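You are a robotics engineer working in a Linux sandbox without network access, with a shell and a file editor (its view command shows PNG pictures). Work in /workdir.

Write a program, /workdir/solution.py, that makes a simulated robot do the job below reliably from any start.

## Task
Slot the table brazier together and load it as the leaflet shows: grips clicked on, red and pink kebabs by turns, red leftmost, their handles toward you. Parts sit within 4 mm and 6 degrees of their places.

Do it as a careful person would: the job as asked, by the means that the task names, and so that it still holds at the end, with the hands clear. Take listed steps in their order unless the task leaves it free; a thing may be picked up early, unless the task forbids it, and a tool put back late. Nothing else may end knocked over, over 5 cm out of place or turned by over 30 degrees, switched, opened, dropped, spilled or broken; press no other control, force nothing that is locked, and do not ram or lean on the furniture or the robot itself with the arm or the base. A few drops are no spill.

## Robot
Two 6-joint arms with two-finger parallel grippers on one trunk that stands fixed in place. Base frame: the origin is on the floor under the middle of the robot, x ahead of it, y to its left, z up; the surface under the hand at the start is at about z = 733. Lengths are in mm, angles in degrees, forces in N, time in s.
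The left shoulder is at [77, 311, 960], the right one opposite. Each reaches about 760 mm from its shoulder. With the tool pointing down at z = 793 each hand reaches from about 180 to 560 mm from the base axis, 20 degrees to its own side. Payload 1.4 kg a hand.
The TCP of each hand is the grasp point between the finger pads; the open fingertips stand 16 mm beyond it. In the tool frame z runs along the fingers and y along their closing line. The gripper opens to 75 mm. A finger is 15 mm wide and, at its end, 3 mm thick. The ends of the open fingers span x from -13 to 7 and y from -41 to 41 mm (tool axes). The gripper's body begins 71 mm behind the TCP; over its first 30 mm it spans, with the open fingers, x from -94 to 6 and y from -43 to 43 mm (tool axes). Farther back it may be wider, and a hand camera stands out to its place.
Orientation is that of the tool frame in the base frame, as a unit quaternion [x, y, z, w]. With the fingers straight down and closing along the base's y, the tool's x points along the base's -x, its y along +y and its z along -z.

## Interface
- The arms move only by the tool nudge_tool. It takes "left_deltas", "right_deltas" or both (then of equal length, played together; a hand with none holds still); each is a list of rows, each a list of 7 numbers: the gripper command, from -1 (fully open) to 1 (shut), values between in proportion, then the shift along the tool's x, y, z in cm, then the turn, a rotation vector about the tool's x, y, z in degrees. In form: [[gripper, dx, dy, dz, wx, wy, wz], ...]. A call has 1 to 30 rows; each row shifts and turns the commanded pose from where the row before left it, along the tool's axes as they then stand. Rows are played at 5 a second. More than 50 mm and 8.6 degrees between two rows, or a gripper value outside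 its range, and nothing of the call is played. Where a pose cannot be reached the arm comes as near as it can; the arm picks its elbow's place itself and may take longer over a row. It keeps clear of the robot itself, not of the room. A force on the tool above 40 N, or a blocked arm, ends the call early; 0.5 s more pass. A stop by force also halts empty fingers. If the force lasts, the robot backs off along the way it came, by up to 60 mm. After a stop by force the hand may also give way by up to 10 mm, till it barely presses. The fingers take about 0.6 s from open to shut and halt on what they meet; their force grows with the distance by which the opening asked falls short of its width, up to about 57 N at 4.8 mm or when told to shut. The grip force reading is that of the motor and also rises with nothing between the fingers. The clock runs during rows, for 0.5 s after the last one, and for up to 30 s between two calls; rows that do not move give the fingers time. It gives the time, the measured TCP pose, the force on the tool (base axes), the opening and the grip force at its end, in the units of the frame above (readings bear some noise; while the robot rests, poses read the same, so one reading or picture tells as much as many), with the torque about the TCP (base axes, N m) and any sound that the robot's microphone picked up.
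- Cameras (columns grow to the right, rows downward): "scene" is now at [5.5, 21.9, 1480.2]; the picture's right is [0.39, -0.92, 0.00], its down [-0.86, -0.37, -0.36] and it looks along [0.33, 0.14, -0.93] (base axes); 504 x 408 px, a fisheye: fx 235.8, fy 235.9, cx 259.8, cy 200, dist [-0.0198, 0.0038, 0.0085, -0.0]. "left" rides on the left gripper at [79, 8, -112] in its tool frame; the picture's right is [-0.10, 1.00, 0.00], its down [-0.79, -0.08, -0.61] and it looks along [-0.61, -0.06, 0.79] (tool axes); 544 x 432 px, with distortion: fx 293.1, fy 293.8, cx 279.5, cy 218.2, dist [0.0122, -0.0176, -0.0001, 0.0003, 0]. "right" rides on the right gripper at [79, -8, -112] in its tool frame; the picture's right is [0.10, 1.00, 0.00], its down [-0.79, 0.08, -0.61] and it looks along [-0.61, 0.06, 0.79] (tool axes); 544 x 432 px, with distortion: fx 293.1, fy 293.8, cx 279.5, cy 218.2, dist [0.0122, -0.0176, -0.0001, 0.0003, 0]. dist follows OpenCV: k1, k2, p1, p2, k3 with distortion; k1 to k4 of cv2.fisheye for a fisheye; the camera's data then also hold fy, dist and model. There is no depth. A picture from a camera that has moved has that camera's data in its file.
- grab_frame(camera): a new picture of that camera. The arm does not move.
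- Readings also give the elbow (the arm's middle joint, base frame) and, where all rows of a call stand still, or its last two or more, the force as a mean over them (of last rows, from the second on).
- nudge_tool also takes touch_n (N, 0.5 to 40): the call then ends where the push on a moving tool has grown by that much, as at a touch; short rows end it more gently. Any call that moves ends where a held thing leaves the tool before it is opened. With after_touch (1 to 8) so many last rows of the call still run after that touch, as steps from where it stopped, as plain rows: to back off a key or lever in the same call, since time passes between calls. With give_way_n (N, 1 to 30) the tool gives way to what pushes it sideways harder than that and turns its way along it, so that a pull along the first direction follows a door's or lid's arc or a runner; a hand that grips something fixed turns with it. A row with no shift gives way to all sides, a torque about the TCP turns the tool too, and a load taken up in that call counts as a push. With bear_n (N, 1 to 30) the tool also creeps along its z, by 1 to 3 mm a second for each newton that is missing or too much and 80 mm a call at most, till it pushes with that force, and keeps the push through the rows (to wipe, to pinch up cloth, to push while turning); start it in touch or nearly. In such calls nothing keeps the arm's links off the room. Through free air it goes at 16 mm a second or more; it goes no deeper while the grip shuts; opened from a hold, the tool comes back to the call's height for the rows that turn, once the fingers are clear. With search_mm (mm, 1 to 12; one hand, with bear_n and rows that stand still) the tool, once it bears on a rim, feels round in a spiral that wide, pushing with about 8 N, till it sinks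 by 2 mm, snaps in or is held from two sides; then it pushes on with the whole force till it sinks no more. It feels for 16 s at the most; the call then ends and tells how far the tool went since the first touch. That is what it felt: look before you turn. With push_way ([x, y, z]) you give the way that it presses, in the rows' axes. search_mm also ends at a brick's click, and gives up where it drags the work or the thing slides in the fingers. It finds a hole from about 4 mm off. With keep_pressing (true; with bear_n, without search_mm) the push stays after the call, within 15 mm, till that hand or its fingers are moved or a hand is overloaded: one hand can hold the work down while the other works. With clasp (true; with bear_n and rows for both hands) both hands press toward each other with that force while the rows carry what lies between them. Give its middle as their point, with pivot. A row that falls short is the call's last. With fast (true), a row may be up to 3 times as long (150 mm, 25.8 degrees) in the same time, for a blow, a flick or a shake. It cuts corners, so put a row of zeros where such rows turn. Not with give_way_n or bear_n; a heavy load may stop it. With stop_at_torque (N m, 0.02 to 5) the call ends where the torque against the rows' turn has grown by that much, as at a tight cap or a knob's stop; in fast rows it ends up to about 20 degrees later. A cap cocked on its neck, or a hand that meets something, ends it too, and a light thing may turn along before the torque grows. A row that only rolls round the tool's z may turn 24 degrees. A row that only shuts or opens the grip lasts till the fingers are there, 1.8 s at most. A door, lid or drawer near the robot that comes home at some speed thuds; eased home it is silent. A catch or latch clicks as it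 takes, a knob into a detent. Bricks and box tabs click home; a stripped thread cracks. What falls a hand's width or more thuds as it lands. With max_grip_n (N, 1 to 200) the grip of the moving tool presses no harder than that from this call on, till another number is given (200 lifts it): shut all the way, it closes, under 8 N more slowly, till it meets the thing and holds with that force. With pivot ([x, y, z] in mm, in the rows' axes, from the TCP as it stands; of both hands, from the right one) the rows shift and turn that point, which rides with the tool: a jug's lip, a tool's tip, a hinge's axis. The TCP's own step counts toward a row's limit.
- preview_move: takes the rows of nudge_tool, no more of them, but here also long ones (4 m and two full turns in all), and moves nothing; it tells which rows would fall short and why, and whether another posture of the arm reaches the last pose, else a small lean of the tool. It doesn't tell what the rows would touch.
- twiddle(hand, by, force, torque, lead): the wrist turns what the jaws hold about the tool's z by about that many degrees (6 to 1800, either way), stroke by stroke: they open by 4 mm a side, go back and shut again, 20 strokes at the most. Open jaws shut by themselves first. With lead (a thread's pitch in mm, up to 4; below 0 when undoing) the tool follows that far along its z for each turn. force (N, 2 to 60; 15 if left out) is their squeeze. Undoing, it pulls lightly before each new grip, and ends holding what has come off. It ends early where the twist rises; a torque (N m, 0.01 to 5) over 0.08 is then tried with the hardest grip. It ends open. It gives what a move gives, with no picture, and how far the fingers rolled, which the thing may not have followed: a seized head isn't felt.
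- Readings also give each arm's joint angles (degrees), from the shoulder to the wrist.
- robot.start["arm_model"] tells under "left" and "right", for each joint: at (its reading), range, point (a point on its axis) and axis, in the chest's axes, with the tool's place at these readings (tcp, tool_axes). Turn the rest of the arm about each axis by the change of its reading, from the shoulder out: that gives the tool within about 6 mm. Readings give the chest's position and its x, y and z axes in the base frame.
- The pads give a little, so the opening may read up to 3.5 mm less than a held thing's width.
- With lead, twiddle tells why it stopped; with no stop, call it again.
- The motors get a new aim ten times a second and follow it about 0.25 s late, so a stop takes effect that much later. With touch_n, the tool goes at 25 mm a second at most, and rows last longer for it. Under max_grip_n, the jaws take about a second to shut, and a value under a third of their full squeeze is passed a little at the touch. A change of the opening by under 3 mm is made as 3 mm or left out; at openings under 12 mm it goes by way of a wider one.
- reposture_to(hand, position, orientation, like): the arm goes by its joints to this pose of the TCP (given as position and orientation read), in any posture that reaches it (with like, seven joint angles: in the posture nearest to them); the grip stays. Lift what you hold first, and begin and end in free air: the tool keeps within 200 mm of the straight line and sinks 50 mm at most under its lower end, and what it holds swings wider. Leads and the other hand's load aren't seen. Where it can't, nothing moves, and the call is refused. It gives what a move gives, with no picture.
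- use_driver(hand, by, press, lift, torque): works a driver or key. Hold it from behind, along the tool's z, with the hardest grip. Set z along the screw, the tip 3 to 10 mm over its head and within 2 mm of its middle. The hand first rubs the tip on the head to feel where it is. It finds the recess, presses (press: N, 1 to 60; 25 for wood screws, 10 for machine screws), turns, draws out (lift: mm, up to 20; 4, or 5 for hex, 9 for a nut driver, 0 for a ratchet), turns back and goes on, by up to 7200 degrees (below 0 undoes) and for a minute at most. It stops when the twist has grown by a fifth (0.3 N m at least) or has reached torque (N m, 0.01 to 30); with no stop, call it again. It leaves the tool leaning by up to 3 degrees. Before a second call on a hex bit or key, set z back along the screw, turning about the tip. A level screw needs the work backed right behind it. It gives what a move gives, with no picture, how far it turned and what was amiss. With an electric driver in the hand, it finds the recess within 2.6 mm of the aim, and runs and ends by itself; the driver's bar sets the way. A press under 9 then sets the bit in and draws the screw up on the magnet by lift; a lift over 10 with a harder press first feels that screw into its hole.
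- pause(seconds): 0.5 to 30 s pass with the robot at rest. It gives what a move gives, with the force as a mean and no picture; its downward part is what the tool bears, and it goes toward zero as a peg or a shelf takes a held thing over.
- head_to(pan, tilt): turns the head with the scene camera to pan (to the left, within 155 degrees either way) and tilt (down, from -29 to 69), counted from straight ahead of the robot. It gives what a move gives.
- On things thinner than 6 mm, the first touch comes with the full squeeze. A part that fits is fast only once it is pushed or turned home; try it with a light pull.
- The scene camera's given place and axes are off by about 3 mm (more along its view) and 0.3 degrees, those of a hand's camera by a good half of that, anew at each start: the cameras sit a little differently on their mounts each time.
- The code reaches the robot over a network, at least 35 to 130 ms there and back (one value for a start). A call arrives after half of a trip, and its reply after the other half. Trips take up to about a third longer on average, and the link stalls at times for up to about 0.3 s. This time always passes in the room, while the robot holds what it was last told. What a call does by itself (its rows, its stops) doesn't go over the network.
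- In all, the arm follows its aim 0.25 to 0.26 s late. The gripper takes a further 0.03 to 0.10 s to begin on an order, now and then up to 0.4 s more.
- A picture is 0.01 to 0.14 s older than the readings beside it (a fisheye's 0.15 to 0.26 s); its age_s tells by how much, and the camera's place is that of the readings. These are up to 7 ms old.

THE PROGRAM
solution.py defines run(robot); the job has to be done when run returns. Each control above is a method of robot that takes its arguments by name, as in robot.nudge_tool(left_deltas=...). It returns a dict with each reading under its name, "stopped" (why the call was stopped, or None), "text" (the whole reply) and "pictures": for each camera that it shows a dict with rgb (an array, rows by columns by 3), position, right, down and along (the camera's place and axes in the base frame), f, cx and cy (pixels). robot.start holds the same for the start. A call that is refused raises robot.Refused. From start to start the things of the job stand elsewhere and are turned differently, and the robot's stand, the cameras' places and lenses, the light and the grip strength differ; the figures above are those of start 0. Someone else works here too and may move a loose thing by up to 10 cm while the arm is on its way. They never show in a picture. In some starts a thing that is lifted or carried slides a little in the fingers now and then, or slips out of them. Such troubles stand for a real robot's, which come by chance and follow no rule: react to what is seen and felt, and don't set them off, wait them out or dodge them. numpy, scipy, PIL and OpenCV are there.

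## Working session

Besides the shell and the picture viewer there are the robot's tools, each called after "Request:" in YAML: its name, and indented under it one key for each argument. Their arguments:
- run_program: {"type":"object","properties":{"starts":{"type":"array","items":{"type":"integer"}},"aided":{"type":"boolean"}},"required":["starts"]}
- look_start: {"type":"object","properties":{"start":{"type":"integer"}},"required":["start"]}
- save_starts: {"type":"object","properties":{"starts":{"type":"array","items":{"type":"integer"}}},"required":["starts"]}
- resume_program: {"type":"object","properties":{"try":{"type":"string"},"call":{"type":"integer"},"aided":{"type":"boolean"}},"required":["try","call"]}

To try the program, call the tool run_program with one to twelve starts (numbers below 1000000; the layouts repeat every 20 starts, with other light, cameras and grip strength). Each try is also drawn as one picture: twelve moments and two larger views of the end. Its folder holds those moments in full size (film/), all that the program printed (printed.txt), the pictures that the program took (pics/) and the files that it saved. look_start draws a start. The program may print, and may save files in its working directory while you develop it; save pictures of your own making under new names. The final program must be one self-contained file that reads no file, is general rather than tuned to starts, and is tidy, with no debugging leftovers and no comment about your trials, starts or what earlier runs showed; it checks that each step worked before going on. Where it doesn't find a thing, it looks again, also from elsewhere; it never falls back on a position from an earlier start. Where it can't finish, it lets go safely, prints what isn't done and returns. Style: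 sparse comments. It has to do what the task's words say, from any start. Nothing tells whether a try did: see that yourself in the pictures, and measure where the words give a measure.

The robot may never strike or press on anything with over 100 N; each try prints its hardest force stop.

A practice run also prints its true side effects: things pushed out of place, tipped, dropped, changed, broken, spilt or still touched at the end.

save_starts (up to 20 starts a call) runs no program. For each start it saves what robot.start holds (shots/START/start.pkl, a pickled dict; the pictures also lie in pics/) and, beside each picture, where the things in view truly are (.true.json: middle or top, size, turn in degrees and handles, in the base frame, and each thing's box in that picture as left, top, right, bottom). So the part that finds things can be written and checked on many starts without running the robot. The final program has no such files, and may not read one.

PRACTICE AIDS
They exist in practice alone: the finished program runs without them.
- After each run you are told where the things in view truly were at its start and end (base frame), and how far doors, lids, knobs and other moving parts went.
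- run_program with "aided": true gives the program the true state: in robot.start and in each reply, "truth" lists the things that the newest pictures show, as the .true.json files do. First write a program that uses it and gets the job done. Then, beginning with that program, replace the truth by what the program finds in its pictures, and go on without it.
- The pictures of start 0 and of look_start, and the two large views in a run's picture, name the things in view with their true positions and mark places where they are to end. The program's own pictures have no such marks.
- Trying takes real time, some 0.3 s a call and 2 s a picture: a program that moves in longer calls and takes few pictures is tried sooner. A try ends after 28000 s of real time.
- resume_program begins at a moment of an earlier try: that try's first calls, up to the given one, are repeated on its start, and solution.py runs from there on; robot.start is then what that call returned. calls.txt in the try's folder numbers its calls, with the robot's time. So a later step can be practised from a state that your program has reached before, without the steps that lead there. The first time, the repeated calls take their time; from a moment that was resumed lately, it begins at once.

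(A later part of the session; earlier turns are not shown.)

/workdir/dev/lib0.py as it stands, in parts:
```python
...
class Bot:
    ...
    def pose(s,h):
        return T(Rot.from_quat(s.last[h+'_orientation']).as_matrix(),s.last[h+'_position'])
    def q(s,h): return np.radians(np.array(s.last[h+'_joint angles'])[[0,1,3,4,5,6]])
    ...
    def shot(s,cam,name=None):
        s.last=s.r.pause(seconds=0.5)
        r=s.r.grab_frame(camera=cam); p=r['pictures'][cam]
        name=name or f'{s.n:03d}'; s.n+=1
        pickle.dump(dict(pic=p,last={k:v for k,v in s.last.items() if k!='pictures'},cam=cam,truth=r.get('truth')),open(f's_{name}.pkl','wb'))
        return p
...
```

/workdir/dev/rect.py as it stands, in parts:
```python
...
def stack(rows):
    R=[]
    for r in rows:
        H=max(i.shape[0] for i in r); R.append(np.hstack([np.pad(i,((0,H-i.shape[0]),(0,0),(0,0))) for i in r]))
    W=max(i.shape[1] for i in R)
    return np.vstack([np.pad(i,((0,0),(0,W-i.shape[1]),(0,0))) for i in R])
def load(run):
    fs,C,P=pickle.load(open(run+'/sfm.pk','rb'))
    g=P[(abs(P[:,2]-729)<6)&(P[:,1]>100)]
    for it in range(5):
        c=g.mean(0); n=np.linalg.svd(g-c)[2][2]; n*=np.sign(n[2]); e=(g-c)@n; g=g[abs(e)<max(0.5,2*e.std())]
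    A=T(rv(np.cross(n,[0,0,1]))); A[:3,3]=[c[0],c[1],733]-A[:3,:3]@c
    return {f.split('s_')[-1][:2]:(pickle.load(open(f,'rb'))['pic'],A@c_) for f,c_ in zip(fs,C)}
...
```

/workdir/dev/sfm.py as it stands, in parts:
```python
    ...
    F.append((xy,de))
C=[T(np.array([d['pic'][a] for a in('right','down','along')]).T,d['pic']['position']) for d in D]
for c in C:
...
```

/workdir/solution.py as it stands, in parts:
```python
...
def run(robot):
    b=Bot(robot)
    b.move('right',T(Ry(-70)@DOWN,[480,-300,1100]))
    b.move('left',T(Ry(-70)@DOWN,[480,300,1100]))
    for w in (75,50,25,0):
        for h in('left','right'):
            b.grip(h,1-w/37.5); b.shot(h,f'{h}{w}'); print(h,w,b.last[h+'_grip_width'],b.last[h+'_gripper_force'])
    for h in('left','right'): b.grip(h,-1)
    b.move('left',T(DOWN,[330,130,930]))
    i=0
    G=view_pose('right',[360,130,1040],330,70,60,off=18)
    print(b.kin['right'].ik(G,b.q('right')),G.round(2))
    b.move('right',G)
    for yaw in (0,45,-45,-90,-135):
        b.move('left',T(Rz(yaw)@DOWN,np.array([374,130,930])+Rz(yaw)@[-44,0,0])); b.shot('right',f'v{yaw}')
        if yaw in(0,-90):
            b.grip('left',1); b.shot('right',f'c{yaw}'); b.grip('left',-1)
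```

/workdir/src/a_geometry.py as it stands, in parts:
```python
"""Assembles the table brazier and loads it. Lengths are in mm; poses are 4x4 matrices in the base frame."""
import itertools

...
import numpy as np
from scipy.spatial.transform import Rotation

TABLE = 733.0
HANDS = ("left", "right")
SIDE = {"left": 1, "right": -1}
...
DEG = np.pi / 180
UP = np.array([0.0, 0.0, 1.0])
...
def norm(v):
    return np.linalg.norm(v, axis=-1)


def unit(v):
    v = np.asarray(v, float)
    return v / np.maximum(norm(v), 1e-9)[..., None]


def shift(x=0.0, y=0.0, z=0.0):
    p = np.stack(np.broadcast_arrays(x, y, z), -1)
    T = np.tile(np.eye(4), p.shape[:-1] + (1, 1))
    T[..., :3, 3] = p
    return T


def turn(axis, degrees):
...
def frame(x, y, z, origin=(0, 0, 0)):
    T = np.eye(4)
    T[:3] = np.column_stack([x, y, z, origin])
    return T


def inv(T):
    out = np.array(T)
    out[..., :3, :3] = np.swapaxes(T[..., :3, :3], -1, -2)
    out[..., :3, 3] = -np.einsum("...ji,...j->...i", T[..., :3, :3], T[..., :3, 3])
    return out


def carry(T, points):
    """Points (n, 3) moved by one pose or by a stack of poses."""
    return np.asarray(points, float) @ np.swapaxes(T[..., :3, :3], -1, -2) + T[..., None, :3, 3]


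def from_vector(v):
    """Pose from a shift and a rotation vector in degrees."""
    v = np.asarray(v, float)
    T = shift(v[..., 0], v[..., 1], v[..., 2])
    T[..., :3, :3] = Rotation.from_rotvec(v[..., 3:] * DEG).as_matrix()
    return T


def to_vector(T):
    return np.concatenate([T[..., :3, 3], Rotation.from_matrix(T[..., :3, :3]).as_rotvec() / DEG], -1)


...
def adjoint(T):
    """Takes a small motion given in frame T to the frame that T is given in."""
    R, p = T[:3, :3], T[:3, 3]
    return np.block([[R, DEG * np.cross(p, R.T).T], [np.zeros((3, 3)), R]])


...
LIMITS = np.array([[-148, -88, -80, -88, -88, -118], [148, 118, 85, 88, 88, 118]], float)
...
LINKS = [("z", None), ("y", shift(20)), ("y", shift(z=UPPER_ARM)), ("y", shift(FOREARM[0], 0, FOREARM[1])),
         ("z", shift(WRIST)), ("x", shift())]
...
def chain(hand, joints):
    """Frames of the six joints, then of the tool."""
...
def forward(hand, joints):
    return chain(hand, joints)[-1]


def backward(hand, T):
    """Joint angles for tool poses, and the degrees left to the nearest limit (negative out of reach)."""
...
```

```bash
cd /workdir; sed -i 's/^from scipy.spatial.transform import Rotation/from scipy.spatial import ConvexHull\nfrom scipy.spatial.transform import Rotation/; s/^import itertools$/import functools\nimport itertools\nfrom types import SimpleNamespace/' src/a_geometry.py
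cat > src/b_shapes.py <<'E'
from a_geometry import *  # DEV


# ---------------------------------------------------------------- shapes

# Log brightness, log red/green and log green/blue, relative to the table top.
WOOD, DARK, BRASS, BROWN, RED, PINK, WHITE, ANY = range(8)
COLOURS = np.array([[0, 0, 0], [-0.8, -0.2, -0.35], [-0.26, -0.02, 0.03], [-0.55, 0.13, -0.03],
                    [-0.45, 0.5, -0.3], [0.15, 0.05, -0.26], [0.12, -0.18, -0.27], [0, 0, 0]])
UPRIGHT = turn("x", 90)
LENGTHWISE = frame((0, 1, 0), (0, 0, 1), (1, 0, 0))


class Shape:
    """Convex solids, for collisions and hiding, and the edges that a camera can see."""

    def __init__(self):
        self.solids, self.lines = [], []

    def solid(self, points, colour):
        self.solids.append((np.asarray(points, float), colour))

    def block(self, xs, ys, zs, colour, edges=False):
        self.solid(list(itertools.product(xs, ys, zs)), colour)
        if edges:
            self.prism([(xs[0], ys[0]), (xs[1], ys[0]), (xs[1], ys[1]), (xs[0], ys[1])], zs, colour)

    def line(self, a, b, normals, colour, widths=(99, 99)):
        self.lines.append((np.array(a, float), np.array(b, float), unit(normals), widths, colour))

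    def prism(self, outline, span, colour, at=np.eye(4), solid=False, ends=(0, 1), face=99):
        """Edges of an outline, drawn out along z of `at`. The material lies to the left of the outline."""
        a = np.array(outline, float)
        loops = [carry(at, np.c_[a, np.full(len(a), z)]) for z in span]
        step = np.roll(loops[0], -1, 0) - loops[0]
        axis, depth = at[:3, 2], span[1] - span[0]
        out = unit(np.cross(step, axis))
        for i in range(len(a)):
            for end in ends:
                self.line(loops[end][i], loops[end][i] + step[i], (out[i], axis * (2 * end - 1)), colour,
                          (depth, face))
            if depth > 6:
                self.line(loops[0][i], loops[1][i], (out[i - 1], out[i]), colour, norm(step[[i - 1, i]]))
        if solid:
            self.solid(np.vstack(loops), colour)

    def finish(self, spacing=12.0):
        self.hulls = [hull(points.tobytes(), spacing) for points, _ in self.solids]
        self.planes = np.vstack([planes for planes, _ in self.hulls])
        self.counts = np.array([len(planes) for planes, _ in self.hulls])
        self.colours = np.array([colour for _, colour in self.solids])
        self.skin = np.vstack([skin for _, skin in self.hulls])
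        self.corners = np.vstack([points for points, _ in self.solids])
        self.middle = (self.corners.min(0) + self.corners.max(0)) / 2
        self.radius = norm(self.corners - self.middle).max()
        rows = []
        for k, (a, b, normals, widths, colour) in enumerate(self.lines):
            length = norm(b - a)
            n = int(np.clip(length / 3, 1, 6 + length / 10))
            rows += [np.r_[a + (b - a) * (i + 0.75) / (n + 0.5), (b - a) / length, normals.ravel(), widths,
                           length / n, colour, k] for i in range(n)]
        self.samples = np.array(rows).reshape(-1, 17)
        return self


@functools.lru_cache(maxsize=4000)
def hull(raw, spacing):
    """Face planes of a convex solid, and points spread over its edges and faces."""
    points = np.frombuffer(raw).reshape(-1, 3)
    convex = ConvexHull(points)
    planes = convex.equations[np.unique(convex.equations.round(3), axis=0, return_index=True)[1]]
    skin = [points]
    pairs = {tuple(sorted(pair)) for face in convex.simplices for pair in itertools.combinations(face, 2)}
    for i, j in sorted(pairs):
        faces = (np.abs(points[[i, j]] @ planes[:, :3].T + planes[:, 3]) < 0.05).all(0).sum()
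        n = int(norm(points[i] - points[j]) / (spacing if faces > 1 else 2 * spacing))
        skin.append(np.linspace(points[i], points[j], n + 2)[1:-1])
    skin = np.vstack(skin)
    extra = skin[len(points):]
    extra = extra[np.unique((extra / (0.6 * spacing)).round(), axis=0, return_index=True)[1]]
    return planes, np.vstack([points, extra])


def mirrored(half):
    return half + [(-x, z) for x, z in half[::-1]]


def rounded(x, y, r):
    quarter = [(x - r + r * np.cos(t * DEG), y - r + r * np.sin(t * DEG)) for t in (0, 30, 60, 90)]
    return mirrored([(a, -b) for a, b in quarter[::-1]] + quarter)


def circle(r, n, x=0.0, y=0.0, phase=0.0):
    t = (phase + np.arange(n) * 360 / n) * DEG
    return np.c_[x + r * np.cos(t), y + r * np.sin(t)]


FLOOR, END_X, SIDE_Y, LEDGE, TAB_TOP, SIDE_RISE, NOTCH = 4.0, 122.0, 65.0, 35.0, 125.0, 30.0, 67.0
NOTCHES = (-95, -57, -19, 19, 57, 95)


def base_shape():
    s = Shape()
    s.block((-149, 149), (-101.5, 101.5), (0, FLOOR), DARK)
    s.prism(rounded(150, 102.5, 8), (0, 11), DARK, face=3)
    for a in (1, -1):
        s.block((-146, 146), sorted((a * 99.5, a * 102.5)), (0, 11), DARK)
        s.block(sorted((a * 147, a * 150)), (-99, 99), (0, 11), DARK)
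        for b in (1, -1):
            s.block((a * END_X - 8, a * END_X + 8), sorted((b * 70, b * 97)), (FLOOR, 29), ANY)
    return s.finish(20)


def end_plate_shape():
    s = Shape()
    s.prism(mirrored([(90, 0), (90, 91), (86, 95), (70, 95), (67, 92), (67, 60), (63, 60), (63, 92), (60, 95),
                      (15, 95), (15, 121), (11, TAB_TOP)]), (-1.5, 1.5), DARK, UPRIGHT)
    for xs, zs in [((-90, 90), (0, 60)), ((-63, 63), (60, 95)), ((67, 90), (60, 95)), ((-90, -67), (60, 95)),
                   ((-15, 15), (95, TAB_TOP))]:
        s.block(xs, (-1.5, 1.5), zs, DARK)
    s.block((-45, 45), (-16, 16), (LEDGE - 4, LEDGE), DARK, edges=True)
    return s.finish()


def side_plate_shape():
    s = Shape()
    half = [(117, 0), (120, 3), (120, 30), (124, 30), (124, 3), (127, 0), (140, 0), (140, 71), (136, 75)]
    for x in NOTCHES[:2:-1]:
        half += [(x + 9, 75), (x + 6, NOTCH), (x - 6, NOTCH), (x - 9, 75)]
    s.prism(mirrored(half), (-1.5, 1.5), BRASS, UPRIGHT)
    for x in range(-90, 91, 30):
        s.prism(circle(4.5, 8, x, 28)[::-1], (-1.5, 1.5), ANY, UPRIGHT)
    for xs, zs in [((-120, 120), (0, 30)), ((124, 140), (0, 30)), ((-140, -124), (0, 30)), ((-140, 140), (30, NOTCH))]:
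        s.block(xs, (-1.5, 1.5), zs, BRASS)
    for a, b in zip((-148,) + NOTCHES, NOTCHES + (148,)):
        s.block((a + 8, b - 8), (-1.5, 1.5), (NOTCH, 75), BRASS)
    return s.finish()


def grate_shape():
    s = Shape()
    s.prism(mirrored([(114.5, -59), (114.5, 59)]), (0, 4), DARK, face=7)
    bars = np.linspace(-55.5, 55.5, 9)
    for y in bars:
        s.block((-114.5, 114.5), (y - 3.5, y + 3.5), (0, 4), DARK)
    for x in (-110.5, 0, 110.5):
        s.block((x - 4, x + 4), (-59, 59), (0, 4), DARK)
    for a in (1, -1):
        x0, x1 = sorted((a * 4, a * 106.5))
        for y0, y1 in zip(bars[:-1] + 3.5, bars[1:] - 3.5):
            s.prism([(x0, y0), (x0, y1), (x1, y1), (x1, y0)], (0, 4), DARK, face=7)
        for y in (-24, 24):
            s.block(sorted((a * 37, a * 99)), (y - 2, y + 2), (4, 12), DARK)
    s.block((-2.5, 2.5), (-14, 14), (4, 32), DARK, edges=True)
    return s.finish(20)


def briquette_shape():
    s = Shape()
    s.prism(circle(18, 6), (-43, 43), DARK, LENGTHWISE, solid=True)
    return s.finish()


def grip_shape():
    s = Shape()
    s.prism(mirrored([(30, 0), (30, 26)]), (-6.5, 6.5), BROWN, UPRIGHT, solid=True)
    return s.finish(8)


def kebab_shape(meat):
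    s = Shape()
    s.block((-160, -94), (-7.5, 7.5), (-6.5, 6.5), BROWN, edges=True)
    for xs in ((-94, -52), (52, 90)):
        s.block(xs, (-5, 5), (-1, 1), ANY, edges=True)
    s.solid(carry(LENGTHWISE, [(y, z, x) for y, z in circle(14, 8, phase=22.5) for x in (-52, 52)]), meat)
    return s.finish()


def tray_shape():
    s = Shape()
    s.block((-146, 146), (-146, 146), (0, 4), WHITE)
    s.prism(rounded(148, 148, 14), (0, 12), WHITE, face=3)
    for a in (1, -1):
        s.block((-142, 142), sorted((a * 144, a * 148)), (0, 12), WHITE)
        s.block(sorted((a * 144, a * 148)), (-142, 142), (0, 12), WHITE)
    return s.finish(30)


RACK_PITCH, RACK_FLOOR = 55.0, 6.0


def rack_shape():
    s = Shape()
    for x in (-42, 42):
        s.block((x - 10, x + 10), (-10, 3 * RACK_PITCH + 10), (0, 21), ANY)
        s.block((x - 10, x + 10), (-28, 3 * RACK_PITCH + 28), (0, RACK_FLOOR), ANY)
    return s.finish(30)


def leaflet_shape():
    s = Shape()
    s.prism(mirrored([(200, 0), (200, 310)]), (-5, 0), WHITE, turn("x", 59), solid=True, ends=(1,))
    return s.finish(60)


SHAPES = dict(base=base_shape(), end_plate=end_plate_shape(), side_plate=side_plate_shape(), grate=grate_shape(),
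              briquette=briquette_shape(), grip=grip_shape(), red_kebab=kebab_shape(RED),
              pink_kebab=kebab_shape(PINK), tray=tray_shape(), rack=rack_shape(), leaflet=leaflet_shape())

# Corners of the finger on the +y side, with its pad at y = 0.
FINGER_OUTER = np.array([[6.5, 3, 16], [6.5, 6.5, -10], [6.5, 19, -42], [6.5, 23, -53]])
FINGER_BACK = np.array([[-5.5, 0, 16], [-16, 0, 5], [-70, 1.5, -45]])


@functools.lru_cache(maxsize=200)
def hand_shape(hand, opening):
    s = Shape()
    for a in (1, -1):
        def moved(points):
            return (np.array(points, float) + (0, opening / 2, 0)) * (1, a, 1)
        s.solid(moved([(x, y, z) for z, thick, back in ((16, 3, -5.5), (-10, 6.5, -33))
                       for x in (6.5, back) for y in (0, thick)]), DARK)
        s.solid(moved([(x, y, z) for z, thick, back in ((-10, 6.5, -33), (-53, 23, -80))
                       for x in (6.5, back) for y in (0, thick)]), DARK)
        s.solid(moved(list(itertools.product((-94, 6.5), (-35 if a == SIDE[hand] else 2, 23), (-70, -53)))), DARK)
        for p, q in zip(FINGER_OUTER, FINGER_OUTER[1:]):
            s.line(*moved([p, q]), ((1, 0, 0), (0, a, 0.2)), DARK)
        for p, q in zip(FINGER_BACK, FINGER_BACK[1:]):
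            s.line(*moved([p, q]), ((0, -a, 0), (-0.7, 0, 0.7)), DARK)
    s.block((-94, 10), (-43, 43), (-82, -68), DARK)
    s.block((-94, -73), (-20, 20), (-103, -82), DARK)
    s.solid([(x, y, z) for x, y in circle(31, 8, -44) for z in (-195, -82)], DARK)
    s.body = len(s.solids)
    s.block((73, 99), (8 * SIDE[hand] - 13, 8 * SIDE[hand] + 13), (-132, -106), DARK)
    s.block((-15, 73), (-8, 8), (-145, -125), DARK)
    return s.finish(10)
E
cat > src/c_belief.py <<'E'
from b_shapes import *  # DEV


# ---------------------------------------------------------------- belief

CAMERA_PLACE = {"left": (79, 7.7, -112), "right": (79, -7.7, -112)}
ARM_ERRORS = dict(zero=[2, 2, 2, 2, 2, 2], sag=[0.15, 0.2, 0.8, 0.8], stand=[6, 6, 5], play=[0.12] * 6,
                  mount=[1.8, 1.8, 1.8, 0.25, 0.25, 0.25])
SAG = np.array([0.1, 0.2, 1.0, 1.0])
MASS = dict(end_plate=0.3, side_plate=0.3, grate=0.3, briquette=0.08, grip=0.02, red_kebab=0.08, pink_kebab=0.08)


class Belief:
    """Extended Kalman filter over the errors of arms and cameras and the poses of all things."""

    def __init__(self):
        self.x, self.P, self.blocks = np.zeros(0), np.zeros((0, 0)), {}
        self.things, self.joints, self.opening, self.mounts = {}, {}, {}, {}
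        for hand in HANDS:
            for part, sigma in ARM_ERRORS.items():
                self.renew((hand, part), sigma)
        self.renew(("scene", "mount"), [3, 3, 5, 0.35, 0.35, 0.35])

    def renew(self, key, sigma):
        if key not in self.blocks:
            self.blocks[key] = slice(len(self.x), len(self.x) + len(sigma))
            self.x, self.P = np.pad(self.x, (0, len(sigma))), np.pad(self.P, (0, len(sigma)))
        b = self.blocks[key]
        self.x[b] = self.P[b] = self.P[:, b] = 0
        self.P[b, b] = np.diag(np.square(sigma))

    def value(self, *key):
        return self.x[self.blocks[key]]

    def read(self, hand, tool, opening):
        joints = backward(hand, tool)[0]
        if hand in self.joints:
            moved = np.abs(joints - self.joints[hand])
            keep = np.exp(-moved / 20 - moved.sum() / 200)
            b = self.blocks[hand, "play"]
            self.x[b] *= keep
            self.P[b] *= keep[:, None]
            self.P[:, b] *= keep
            self.P[b, b] += np.diag((1 - keep ** 2) * np.square(ARM_ERRORS["play"]))
        self.joints[hand], self.opening[hand] = joints, opening

    def held(self, hand):
        return [name for name, thing in self.things.items() if thing.parent == hand]

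    def torques(self, hand, frames):
        """Gravity torque on the four joints that sag, N m."""
        origin = [f[..., :3, 3] for f in frames]
        masses = [(1, 1.0, (origin[1] + origin[2]) / 2), (2, 1.2, (origin[2] + origin[3]) / 2),
                  (3, 0.6, origin[4]), (4, 0.7, carry(frames[6], [(-38, 0, -95)])[..., 0, :])]
        for name in self.held(hand):
            thing = self.things[name]
            masses.append((4, MASS.get(thing.kind, 0), carry(frames[6] @ thing.local, [thing.shape.middle])[..., 0, :]))
        out = []
        for k in range(1, 5):
            moment = sum(np.cross(p - origin[k], -UP) * m * 0.00981 for link, m, p in masses if link >= k)
            out.append((moment * frames[k][..., :3, "xyz".index(LINKS[k][0])]).sum(-1))
        return np.stack(out, -1)

    def joint_error(self, hand, joints):
        torque = self.torques(hand, chain(hand, joints))
        error = np.zeros_like(joints) + self.value(hand, "zero") + self.value(hand, "play")
        error[..., 1:5] += torque * (SAG + self.value(hand, "sag"))
        return error, torque

    def true_tool(self, hand, joints):
        return shift(*self.value(hand, "stand")) @ forward(hand, joints + self.joint_error(hand, joints)[0])

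    def solve(self, hand, T):
        """Motor angles that put the tool truly at T, and the degrees to spare."""
        true, spare = backward(hand, shift(*-self.value(hand, "stand")) @ T)
        joints = true - self.joint_error(hand, true)[0]
        joints = true - self.joint_error(hand, joints)[0]
        limit = np.minimum(joints - LIMITS[0], LIMITS[1] - joints).min(-1)
        return joints, np.where(spare > -3, limit, spare)

    def locate(self, name):
        """Pose of a hand, camera or thing, and how it moves with the state."""
        G = np.zeros((6, len(self.x)))
        if name is None:
            return np.eye(4), G
        if name in HANDS:
            error, torque = self.joint_error(name, self.joints[name])
            frames = [shift(*self.value(name, "stand")) @ f for f in chain(name, self.joints[name] + error)]
            twists = np.column_stack([adjoint(f)[:, 3 + "xyz".index(link[0])] for f, link in zip(frames, LINKS)])
            G[:, self.blocks[name, "zero"]] = G[:, self.blocks[name, "play"]] = twists
            G[:, self.blocks[name, "sag"]] = twists[:, 1:5] * torque
            G[:3, self.blocks[name, "stand"]] = np.eye(3)
            return frames[6], G
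        if name in self.things:
            parent, local, key = self.things[name].parent, self.things[name].local, (name,)
        else:
            parent, local, key = name[0] if name[0] in HANDS else None, self.mounts[name[0]], name
        T, G = self.locate(parent)
        T = T @ local
        G[:, self.blocks[key]] += adjoint(T @ shift(*self.value(*key)[:3]))
        return T @ from_vector(self.value(*key)), G

    def pose(self, name):
        return self.locate(name)[0]

    def shape(self, name):
        return hand_shape(name, round(2 * self.opening[name]) / 2) if name in HANDS else self.things[name].shape

    def named(self, *kinds):
        return [name for name, thing in self.things.items() if thing.kind in kinds]

    def put(self, name, kind, T, sigma, parent=None):
        """Starts a thing afresh at T (given in the parent's frame), with deviations along its own axes."""
        self.things[name] = SimpleNamespace(kind=kind, shape=SHAPES[kind], parent=parent, local=np.array(T))
        self.renew((name,), sigma)

    def attach(self, name, parent):
        (T, G), (F, H), b = self.locate(name), self.locate(parent), self.blocks[name,]
        A = np.eye(len(self.x))
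        A[b] = adjoint(inv(T)) @ (G - H)
        self.P = A @ self.P @ A.T
        self.x[b] = 0
        self.things[name].parent, self.things[name].local = parent, inv(F) @ T

    def loosen(self, name, sigma, axes=None):
        """Allows for a motion of the thing, along its own axes or along those of the pose `axes`."""
        A = np.eye(6) if axes is None else adjoint(inv(self.pose(name)) @ axes)
        b = self.blocks[name,]
        self.P[b, b] += A @ np.diag(np.square(sigma)) @ A.T

    def relative(self, name, other, at=np.eye(4)):
        """Pose of `name` seen from `other`, and its Jacobian along the axes of `at` on `name`."""
        (T, G), (F, H) = self.locate(name), self.locate(other)
        return inv(F) @ T @ at, adjoint(inv(T @ at)) @ (G - H)

    def spread(self, name, other=None, at=np.eye(4)):
        H = self.relative(name, other, at)[1]
        return np.sqrt(np.maximum(np.diag(H @ self.P @ H.T), 0))

    def constrain(self, name, other, wanted, sigma, at=np.eye(4)):
        """Takes in that frame `at` on the thing stands at `wanted` on the other, within sigma."""
        T, H = self.relative(name, other, at)
        K = self.P @ H.T @ np.linalg.inv(H @ self.P @ H.T + np.diag(np.square(sigma)))
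        self.x += K @ to_vector(inv(T) @ wanted)
        self.P -= K @ H @ self.P
        self.P = (self.P + self.P.T) / 2

    def solids(self, names, near=None, reach=0.0):
        """Face planes of the named things' solids, perhaps only of things near some points."""
        parts = []
        for name in names:
            T, s = self.pose(name), self.shape(name)
            if near is None or norm(near - carry(T, [s.middle])).min() < s.radius + reach:
                parts.append((s.planes @ inv(T), s.counts, s.colours, np.full(len(s.counts), name)))
        if not parts:
            return None
        planes, counts, colours, owners = (np.concatenate(column) for column in zip(*parts))
        return SimpleNamespace(planes=planes, starts=np.cumsum(counts) - counts, counts=counts, colours=colours,
                               owners=owners)
E
cat > src/d_vision.py <<'E'
from c_belief import *  # DEV


# ---------------------------------------------------------------- vision

TO_RGB = np.array([[1, 1, 1], [2 / 3, -1 / 3, -1 / 3], [1 / 3, 1 / 3, -2 / 3]])
TO_COLOUR = np.linalg.inv(TO_RGB)


def sample(image, uv):
    flat = np.asarray(uv, np.float32).reshape(-1, 2)
    maps = np.pad(flat, ((0, -len(flat) % 1024), (0, 0))).reshape(-1, 1024, 2)
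    out = cv2.remap(image, maps, None, cv2.INTER_LINEAR, borderMode=cv2.BORDER_REPLICATE)
    return out.reshape(-1, *image.shape[2:])[:len(flat)].reshape(uv.shape[:-1] + image.shape[2:])


class View:
    """One picture with its lens."""

    def __init__(self, camera, picture):
        self.camera, self.key = camera, (camera, "mount")
        self.rgb = np.ascontiguousarray(picture["rgb"], np.float32)
        self.log = np.log(self.rgb + 8)
        self.size = np.array(self.rgb.shape[1::-1])
        self.focal = np.array([picture["f"], picture.get("fy", picture["f"])], float)
        self.centre = np.array([picture["cx"], picture["cy"]], float)
        self.dist = np.r_[picture.get("dist", []), np.zeros(5)]
        self.fisheye = "fish" in str(picture.get("model"))

    def project(self, X):
        """Pixels of points given in the camera's frame."""
        k = self.dist
        if self.fisheye:
            r = np.maximum(norm(X[..., :2]), 1e-6)
            t = np.minimum(np.arctan2(r, X[..., 2]), 1.5)
            xy = X[..., :2] * (t * (1 + k[0] * t ** 2 + k[1] * t ** 4 + k[2] * t ** 6 + k[3] * t ** 8) / r)[..., None]
        else:
            x, y = np.moveaxis(np.clip(X[..., :2] / np.maximum(X[..., 2:], 1e-3), -50, 50), -1, 0)
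            r = np.minimum(x * x + y * y, 2)
            f = 1 + k[0] * r + k[1] * r ** 2 + k[4] * r ** 3
            xy = np.stack([x * f + 2 * k[2] * x * y + k[3] * (r + 2 * x * x),
                           y * f + 2 * k[3] * x * y + k[2] * (r + 2 * y * y)], -1)
        return xy * self.focal + self.centre

    def inside(self, uv, border=5):
        return ((uv > border) & (uv < self.size - 1 - border)).all(-1)


def cast(belief, camera, eye, points, skip=(), grow=1.5):
    """For rays from the eye through the points: where each enters and leaves each solid (1 is the point)."""
    names = [n for n in list(belief.things) + list(HANDS) if n not in skip]
    S = belief.solids(names)
    pad = np.repeat(np.where(np.isin(S.owners, HANDS), grow, -0.3), S.counts)
    room = (pad - S.planes @ np.r_[eye, 1]).astype(np.float32)
    slope = (points - eye).astype(np.float32) @ S.planes[:, :3].T.astype(np.float32)
    t = room / np.where(np.abs(slope) < 1e-6, np.float32(1e-6), slope)
    enter = np.maximum.reduceat(np.where(slope <= -1e-6, t, np.float32(-1e6)), S.starts, 1)
    leave = np.minimum.reduceat(np.where(slope > -1e-6, t, np.float32(1e6)), S.starts, 1)
    hit = (enter < leave) & (leave > 0)
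    if camera in HANDS:
        hit[:, np.flatnonzero(S.owners == camera)[belief.shape(camera).body:]] = False
    return np.where(hit, enter, np.inf), leave, S


def visible_edges(belief, view, names):
    """Points on the things' edges that the camera should see, with the contrast expected across each."""
    C = belief.pose(view.key)
    eye, rows = C[:3, 3], []
    for k, name in enumerate(names):
        T, s = belief.pose(name), belief.shape(name).samples
        X = carry(T, s[:, :3])
        along, n1, n2 = (s[:, i:i + 3] @ T[:3, :3].T for i in (3, 6, 9))
        ray, scale = unit(eye - X), view.focal[0] / norm(eye - X)
        f1, f2 = (n1 * ray).sum(1), (n2 * ray).sum(1)
        crease = (f1 > 0) & (f2 > 0)
        keep = np.where(crease, np.minimum(f1 * s[:, 12], f2 * s[:, 13]) * scale > 3, np.maximum(f1, f2) > 0)
        keep &= view.inside(view.project(carry(inv(C), X))) & (np.abs((along * ray).sum(1)) < 0.97)
        rows.append(np.c_[s, X, along, n1 + n2, scale, crease, np.full(len(s), k)][keep])
    rows = np.vstack(rows)
    if not len(rows):
        return None
    X, owner = rows[:, 17:20], rows[:, 28].astype(int)
    enter, leave, S = cast(belief, view.camera, eye, X)
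    depth = norm(X - eye)[:, None]
    own = S.owners == np.array(names)[owner][:, None]
    ahead = (enter - 1) * depth < -1.0
    blocking = ahead & ~(own & (((1 - leave) * depth < 1) & ((leave - enter) * depth < 8)
                                | np.isin(S.owners, HANDS)))
    behind = np.where(ahead | (own & ((enter - 1) * depth < 5)), np.inf, enter)
    to_table = (TABLE - eye[2]) / np.minimum(X[:, 2] - eye[2], -1e-6)
    foot = eye + (X - eye) * to_table[:, None]
    ground = np.where((np.abs(foot[:, 0] - 530) < 320) & (np.abs(foot[:, 1]) < 650), WOOD, ANY)
    backdrop = np.where(behind.min(1) < to_table, S.colours[behind.argmin(1)], ground)
    colour = rows[:, 15].astype(int)
    contrast = (COLOURS[backdrop] - COLOURS[colour]) @ TO_RGB
    contrast[(rows[:, 27] > 0) | (backdrop == ANY) | (colour == ANY) | (norm(contrast) < 0.6)] = 0
    keep = ~blocking.any(1)
    if not keep.any():
        return None
    rows, X, owner = rows[keep], X[keep], owner[keep]
    uv = view.project(carry(inv(C), X))
    tangent = view.project(carry(inv(C), X + rows[:, 20:23])) - uv
    across = unit(tangent)[:, ::-1] * (1, -1)
    across *= np.where(((view.project(carry(inv(C), X + rows[:, 23:26])) - uv) * across).sum(1) < 0, -1, 1)[:, None]
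    pixels = norm(tangent) * rows[:, 14]
    line = np.unique(owner * 10000 + rows[:, 16], return_inverse=True)[1]
    length = np.bincount(line, pixels)[line]
    count = pixels / length * np.minimum(length / 10, np.sqrt(length / 10))
    return SimpleNamespace(names=names, owner=owner, local=rows[:, :3], across=across, contrast=contrast[keep],
                           count=count, sigma=np.hypot(0.4, 0.35 * rows[:, 26]), line=rows[:, 16], uv=uv)


def linearise(belief, view, E, basis):
    """Pixels of the edge points, and their derivatives along the columns of a basis of the state."""
    C, camera = belief.locate(view.key)
    uv, D = np.zeros((len(E.owner), 2)), np.zeros((len(E.owner), 2, basis.shape[1]))
    for k, name in enumerate(E.names):
        mine = E.owner == k
        if mine.any():
            T, G = belief.locate(name)
            X = carry(inv(C) @ T, E.local[mine])
            twist = adjoint(inv(C)) @ (G - camera) @ basis
            uv[mine] = view.project(X)
            lens = np.stack([view.project(X + 0.1 * e) - uv[mine] for e in np.eye(3)], -1) * 10
            D[mine] = lens @ (twist[:3] + DEG * np.cross(twist[3:].T, X[:, None]).transpose(0, 2, 1))
    return uv, D


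def rough_match(view, E, uv, D):
    """Annealed random search for the step that lays the edges on the picture's."""
    rng = np.random.default_rng(0)
    _, reach, axes = np.linalg.svd(D.reshape(-1, D.shape[2]) / np.sqrt(len(uv)), full_matrices=False)
    if reach[0] < 1.2:
        return np.zeros(D.shape[2])
    axes, reach = axes[reach > 0.6][:8], reach[reach > 0.6][:8]
    pick = np.arange(len(uv))
    weight = E.count * np.where(norm(E.contrast) > 0, 1, 0.5)
    if len(uv) > 300:
        pick = np.searchsorted(np.cumsum(weight), (np.arange(300) + 0.5) * weight.sum() / 300)
        weight = np.full(300, weight.sum() / 300)
    move = (D[pick] @ axes.T).astype(np.float32).reshape(-1, len(axes))
    signed, way = norm(E.contrast[pick]) > 0, (unit(E.contrast[pick]) / 0.6).astype(np.float32)
    scale = max(reach[0] / 2.5, 1.3)
    z = rng.normal(size=(1500 if reach[0] > 3 else 500, len(axes))) * 1.3
    z[0] = 0
    while True:
        soft = cv2.GaussianBlur(view.log, (0, 0), scale * 0.55)
        at = uv[pick].astype(np.float32) + (z.astype(np.float32) @ move.T).reshape(len(z), -1, 2)
        off = (E.across[pick] * scale).astype(np.float32)
        step = sample(soft, at + off) - sample(soft, at - off)
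        fit = np.where(signed, np.tanh(np.einsum("pnc,nc->pn", step, way)),
                       np.tanh(np.sqrt(np.einsum("pnc,pnc->pn", step, step)) / 0.45))
        order = np.argsort(0.35 * (z ** 2).sum(1) - fit @ weight)
        if scale <= 1.3:
            return z[order[0]] @ axes
        scale = max(scale / 1.5, 1.3)
        best = z[order[:50]]
        z = np.vstack([best, np.repeat(best, 14, 0) + rng.normal(size=(700, len(axes))) * np.minimum(scale / reach / 2, 0.6)])


def find_peaks(view, E, uv):
    """Offsets and strengths of the picture's edges across each model edge."""
    t = np.arange(-6, 6.01, 0.5)
    along = E.across[:, ::-1] * (1, -1)
    at = uv[:, None] + t[:, None] * E.across[:, None]
    profile = sum(sample(view.rgb, at + s * along[:, None]) for s in (-1.5, -0.5, 0.5, 1.5)) / 4
    slope = (profile[:, 3:] - profile[:, :-3]) / (profile.mean(1, keepdims=True) + 12)
    signed = (norm(E.contrast) > 0)[:, None]
    r = np.where(signed, (slope * unit(E.contrast)[:, None]).sum(2), norm(slope))
    a, b, c = r[:, :-2], r[:, 1:-1], r[:, 2:]
    offset = t[1:-4] + 0.75 + 0.25 * (a - c) / np.minimum(a - 2 * b + c, -1e-6)
    strength = np.clip((b - 0.04) / np.maximum(np.where(signed, 0.25, 0.15), 0.7 * b.max(1, keepdims=True)), 0, 1)
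    peak = (b > a) & (b >= c)
    return np.where(peak, offset, 99), np.where(peak, strength, 0)


def fit(belief, view, names, least=0.45):
    """Lays the things' edges on the picture and updates the belief if they agree. Returns the agreement."""
    E = visible_edges(belief, view, names)
    if E is None or E.count.sum() < 3:
        return SimpleNamespace(ok=False, seen=0.0, quality=0.0)
    H = np.vstack([belief.relative(name, view.key)[1] for name in names])
    variance, axes = np.linalg.eigh(H @ belief.P @ H.T)
    basis = belief.P @ H.T @ (axes[:, variance > 1e-6] / np.sqrt(variance[variance > 1e-6]))
    start = belief.x.copy()
    z = rough_match(view, E, *linearise(belief, view, E, basis))
    for widths in ((2.0, 1.6, 1.3), (1.3, 1.1, 1.0), (1.0, 0.9, 0.9)):
        belief.x = start + basis @ z
        if widths[0] > 1:
            E = visible_edges(belief, view, names) or E
        uv, D = linearise(belief, view, E, basis)
        J = np.einsum("nk,nkr->nr", E.across, D)
        offset, strength = find_peaks(view, E, uv)
        origin, index = z, np.arange(len(uv))
        for width in widths:
            miss = offset - (J @ (z - origin))[:, None]
            match = strength / (1 + (miss / (width * E.sigma[:, None] / 0.6)) ** 2) ** 2
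            best = match.argmax(1)
            weight = match[index, best] * E.count / E.sigma ** 2
            information = np.eye(len(z)) + (J.T * weight) @ J
            z = np.linalg.solve(information, (J.T * weight) @ (offset[index, best] + J @ origin))
    agree = (np.minimum(2 * strength, 1) * (np.abs(miss) < 2 * E.sigma[:, None])).max(1)
    share = E.count * np.where(norm(E.contrast) > 0, 1, 0.4)
    result = SimpleNamespace(seen=E.count.sum(), quality=agree @ share / share.sum(), step=norm(z))
    result.ok = result.quality > least and result.step < 7
    belief.x = start + basis @ z * result.ok
    if result.ok:
        belief.P -= basis @ (np.eye(len(z)) - np.linalg.inv(information)) @ basis.T
    result.E, result.agree, result.miss, result.uv, result.match = E, agree, miss[index, best], uv, match[index, best]  # DEV
    return result
E
cat > dev/draw.py <<'E'
import sys; sys.path.insert(0,'/workdir/src')
from d_vision import *
def overlay(belief,view,names=None,scale=2,gamma=.7,text='',crop=None):
    names=names or list(belief.things)+([view.camera] if view.camera in HANDS else [])
    im=cv2.resize(view.rgb[:,:,::-1],None,fx=scale,fy=scale,interpolation=cv2.INTER_CUBIC)
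    im=(255*(np.clip(im,0,255)/255.)**gamma).astype('u1')
    E=visible_edges(belief,view,names)
    if E is not None:
        for p,c in zip(E.uv,E.contrast):
            cv2.circle(im,tuple(np.round(((p+.5)*scale-.5)*16).astype(int)),int(12+3*scale),(0,255,0) if norm(c) else (255,255,0),-1,cv2.LINE_AA,4)
    if view.camera in HANDS: im=np.ascontiguousarray(im[::-1,::-1])
    if crop is not None: im=np.ascontiguousarray(im[int(crop[1]*scale):int(crop[3]*scale),int(crop[0]*scale):int(crop[2]*scale)])
    for i,t in enumerate(text.split('\n')): cv2.putText(im,t,(5,16+16*i),0,.5,(0,0,0),3); cv2.putText(im,t,(5,16+16*i),0,.5,(0,255,255),1)
    return im
def sheet(ims,cols,out):
    H=max(i.shape[0] for i in ims);W=max(i.shape[1] for i in ims)
    ims=[np.pad(i,((0,H-i.shape[0]),(0,W-i.shape[1]),(0,0))) for i in ims]
    while len(ims)%cols: ims.append(np.zeros_like(ims[0]))
    cv2.imwrite(out,np.vstack([np.hstack(ims[i:i+cols]) for i in range(0,len(ims),cols)]))
def tool_of(d,h):
    T=shift(*d[h+'_position']); T[:3,:3]=Rotation.from_quat(d[h+'_orientation']).as_matrix(); return T
def feed(B,d):
    for h in HANDS: B.read(h,tool_of(d,h),d[h+'_grip_width'])
def mounts(B,d):
    for c,p in d['pictures'].items():
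        C=frame(p['right'],p['down'],p['along'],p['position']); U,_,V=np.linalg.svd(C[:3,:3]); C[:3,:3]=U@V
        if c in HANDS:
            C=inv(tool_of(d,c))@C; C[:3,3]=CAMERA_PLACE[c]
        B.mounts[c]=C
KIND={'brazier base':'base','brazier end plate':'end_plate','notched side plate':'side_plate','coal grate':'grate','charcoal briquette':'briquette','wooden carrying grip':'grip','lamb cube kebab':'red_kebab','minced kebab':'pink_kebab'}
def true_pose(t):
    k=KIND[t['name']]; T=shift(*t['centre'])@turn('z',t['yaw'])@turn('x',t['tilt'])
    if 'kebab' in k: T=T@turn('z',90)
    return k,T@shift(*-SHAPES[k].middle)
E
cat > dev/t1.py <<'E'
from draw import *
import pickle,glob,json,time
np.set_printoptions(precision=2,suppress=True,linewidth=170)
d=pickle.load(open('/workdir/shots/14/start.pkl','rb'))
B=Belief(); feed(B,d); mounts(B,d)
for i,t in enumerate(json.load(open('/workdir/shots/14/pics/000_scene.true.json'))['things']):
    k,T=true_pose(t)
    sg=[3,3,.5,.2,.2,2]
    if 'plate' in k: sg=[3,3,.5,2,.3,1]
    if t['tilt']>45: sg=[3,.5,3,.3,3,.3]
    if 'kebab' in k: sg=[3,3,1,3,1,2]
    B.put(k+str(i),k,T,sg)
B.put('rack','rack',shift(440,430,TABLE)@turn('z',-90),[1]*6)
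ims=[]
for f in sorted(glob.glob('/workdir/runs/005_start14/s_*.pkl')):
    s=pickle.load(open(f,'rb')); feed(B,s['last']); v=View(s['cam'],s['pic']); t0=time.time()
    r0=fit(B,v,[s['cam']]) if B.spread((s['cam'],'mount'),s['cam'])[0]>1.5 else None
    names=[n for n in B.things if n!='rack']
    r=fit(B,v,names)
    print(f[-12:],s['cam'],r0 and round(r0.quality,2),r.ok,round(r.seen),round(r.quality,2),round(getattr(r,'step',0),1),round(time.time()-t0,2))
    ims.append(overlay(B,v,scale=1.6,text=f[-12:]))
for h in HANDS:
    for p in ARM_ERRORS: print(h,p,B.value(h,p))
for n in B.things: print(n,B.value(n))
pickle.dump(B,open('/workdir/v/B.pk','wb'))
for k in range(5): sheet(ims[k*6:k*6+6],2,f'/workdir/v/m{k}.png')
E
cd dev; python3 t1.py
```

```text
_00grate.pkl left 0.74 True 219 0.85 2.9 0.35
_01grate.pkl left None True 245 0.7 2.8 0.16
_02grate.pkl left None True 204 0.66 2.5 0.17
_03grate.pkl left None True 257 0.84 2.7 0.19
s_04side.pkl left None True 207 0.61 2.8 0.15
s_05side.pkl left None True 193 0.55 2.5 0.15
s_06side.pkl left None True 135 0.58 1.6 0.12
s_07side.pkl left None True 151 0.51 2.6 0.12
/s_08end.pkl left None True 144 0.53 1.4 0.14
/s_13end.pkl left None True 145 0.67 4.7 0.12
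s_16sock.pkl left None True 95 0.66 2.5 0.1
s_17sock.pkl left None True 106 0.77 4.0 0.11
s_18sock.pkl left None True 96 0.54 2.1 0.1
s_19sock.pkl left None True 93 0.59 3.8 0.11
s_21briq.pkl left None True 146 0.78 4.3 0.11
s_22leaf.pkl left None False 0 0.0 0 0.01
s_23leaf.pkl left None False 0 0.0 0 0.01
s_24leaf.pkl left None False 0 0.0 0 0.01
s_25leaf.pkl left None False 0 0.0 0 0.01
/s_26keb.pkl right 0.75 True 118 0.65 2.8 0.24
/s_27keb.pkl right None True 114 0.54 4.5 0.13
/s_28keb.pkl right None True 59 0.48 2.3 0.1
/s_29keb.pkl right None False 130 0.44 3.6 0.12
s_31grip.pkl right None False 107 0.42 4.0 0.13
s_32grip.pkl right None False 69 0.42 2.9 0.12
s_33grip.pkl right None True 101 0.53 3.0 0.14
s_34grip.pkl right None False 93 0.38 3.3 0.14
s_35grip.pkl right None True 96 0.5 2.6 0.13
s_36grip.pkl right None True 79 0.47 1.5 0.09
s_38leaf.pkl right None False 0 0.0 0 0.01
left zero [-0.62 -0.76 -0.14  2.47  1.59 -1.93]
left sag [-0.03 -0.01 -0.57 -0.84]
left stand [14.24  1.73  1.06]
left play [-0.    0.    0.   -0.    0.01  0.  ]
left mount [ 0.27  1.39 -1.06  0.32  0.13 -0.09]
right zero [-0.73 -0.55  0.62  0.37  0.54  0.99]
right sag [-0.03  0.16  0.61 -0.5 ]
right stand [10.99  1.47  5.43]
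right play [-0.   -0.   -0.   -0.    0.01  0.  ]
right mount [ 0.62  0.99 -1.75 -0.07  0.    0.04]
base0 [-2.6  -3.05  0.01  0.01 -0.15 -1.1 ]
end_plate1 [-0.38  0.71 -0.33 -0.75  0.17 -0.2 ]
side_plate2 [-0.83 -0.29  0.2  -0.74  0.18 -0.75]
end_plate3 [-0.57  0.86 -0.31 -0.4   0.23 -0.18]
side_plate4 [-0.96 -3.57 -0.14  1.42  0.34 -0.8 ]
grate5 [-1.2   1.96  0.08 -0.19  0.15 -0.51]
briquette6 [ 0.48 -0.56  0.44  0.05 -0.03 -0.65]
briquette7 [ 0.41  0.26  0.29  0.02 -0.06  0.7 ]
red_kebab8 [-1.06 -1.26 -0.15  0.55 -0.22  1.31]
pink_kebab9 [-0.12  0.43 -0.86  1.76 -1.1   0.53]
red_kebab10 [ 0.05 -2.06 -0.09  1.03 -0.42  1.95]
pink_kebab11 [ 0.58  2.28  0.45  0.5   1.41 -0.84]
red_kebab12 [ 1.04 -0.31 -1.62  1.77 -0.72  0.86]
pink_kebab13 [-0.18  1.07 -0.44  1.25  0.05  1.04]
grip14 [-4.18 -0.07  0.37  0.06  0.1  -0.1 ]
grip15 [ 3.   -4.14  0.43  0.    0.09  0.04]
rack [0. 0. 0. 0. 0. 0.]
```

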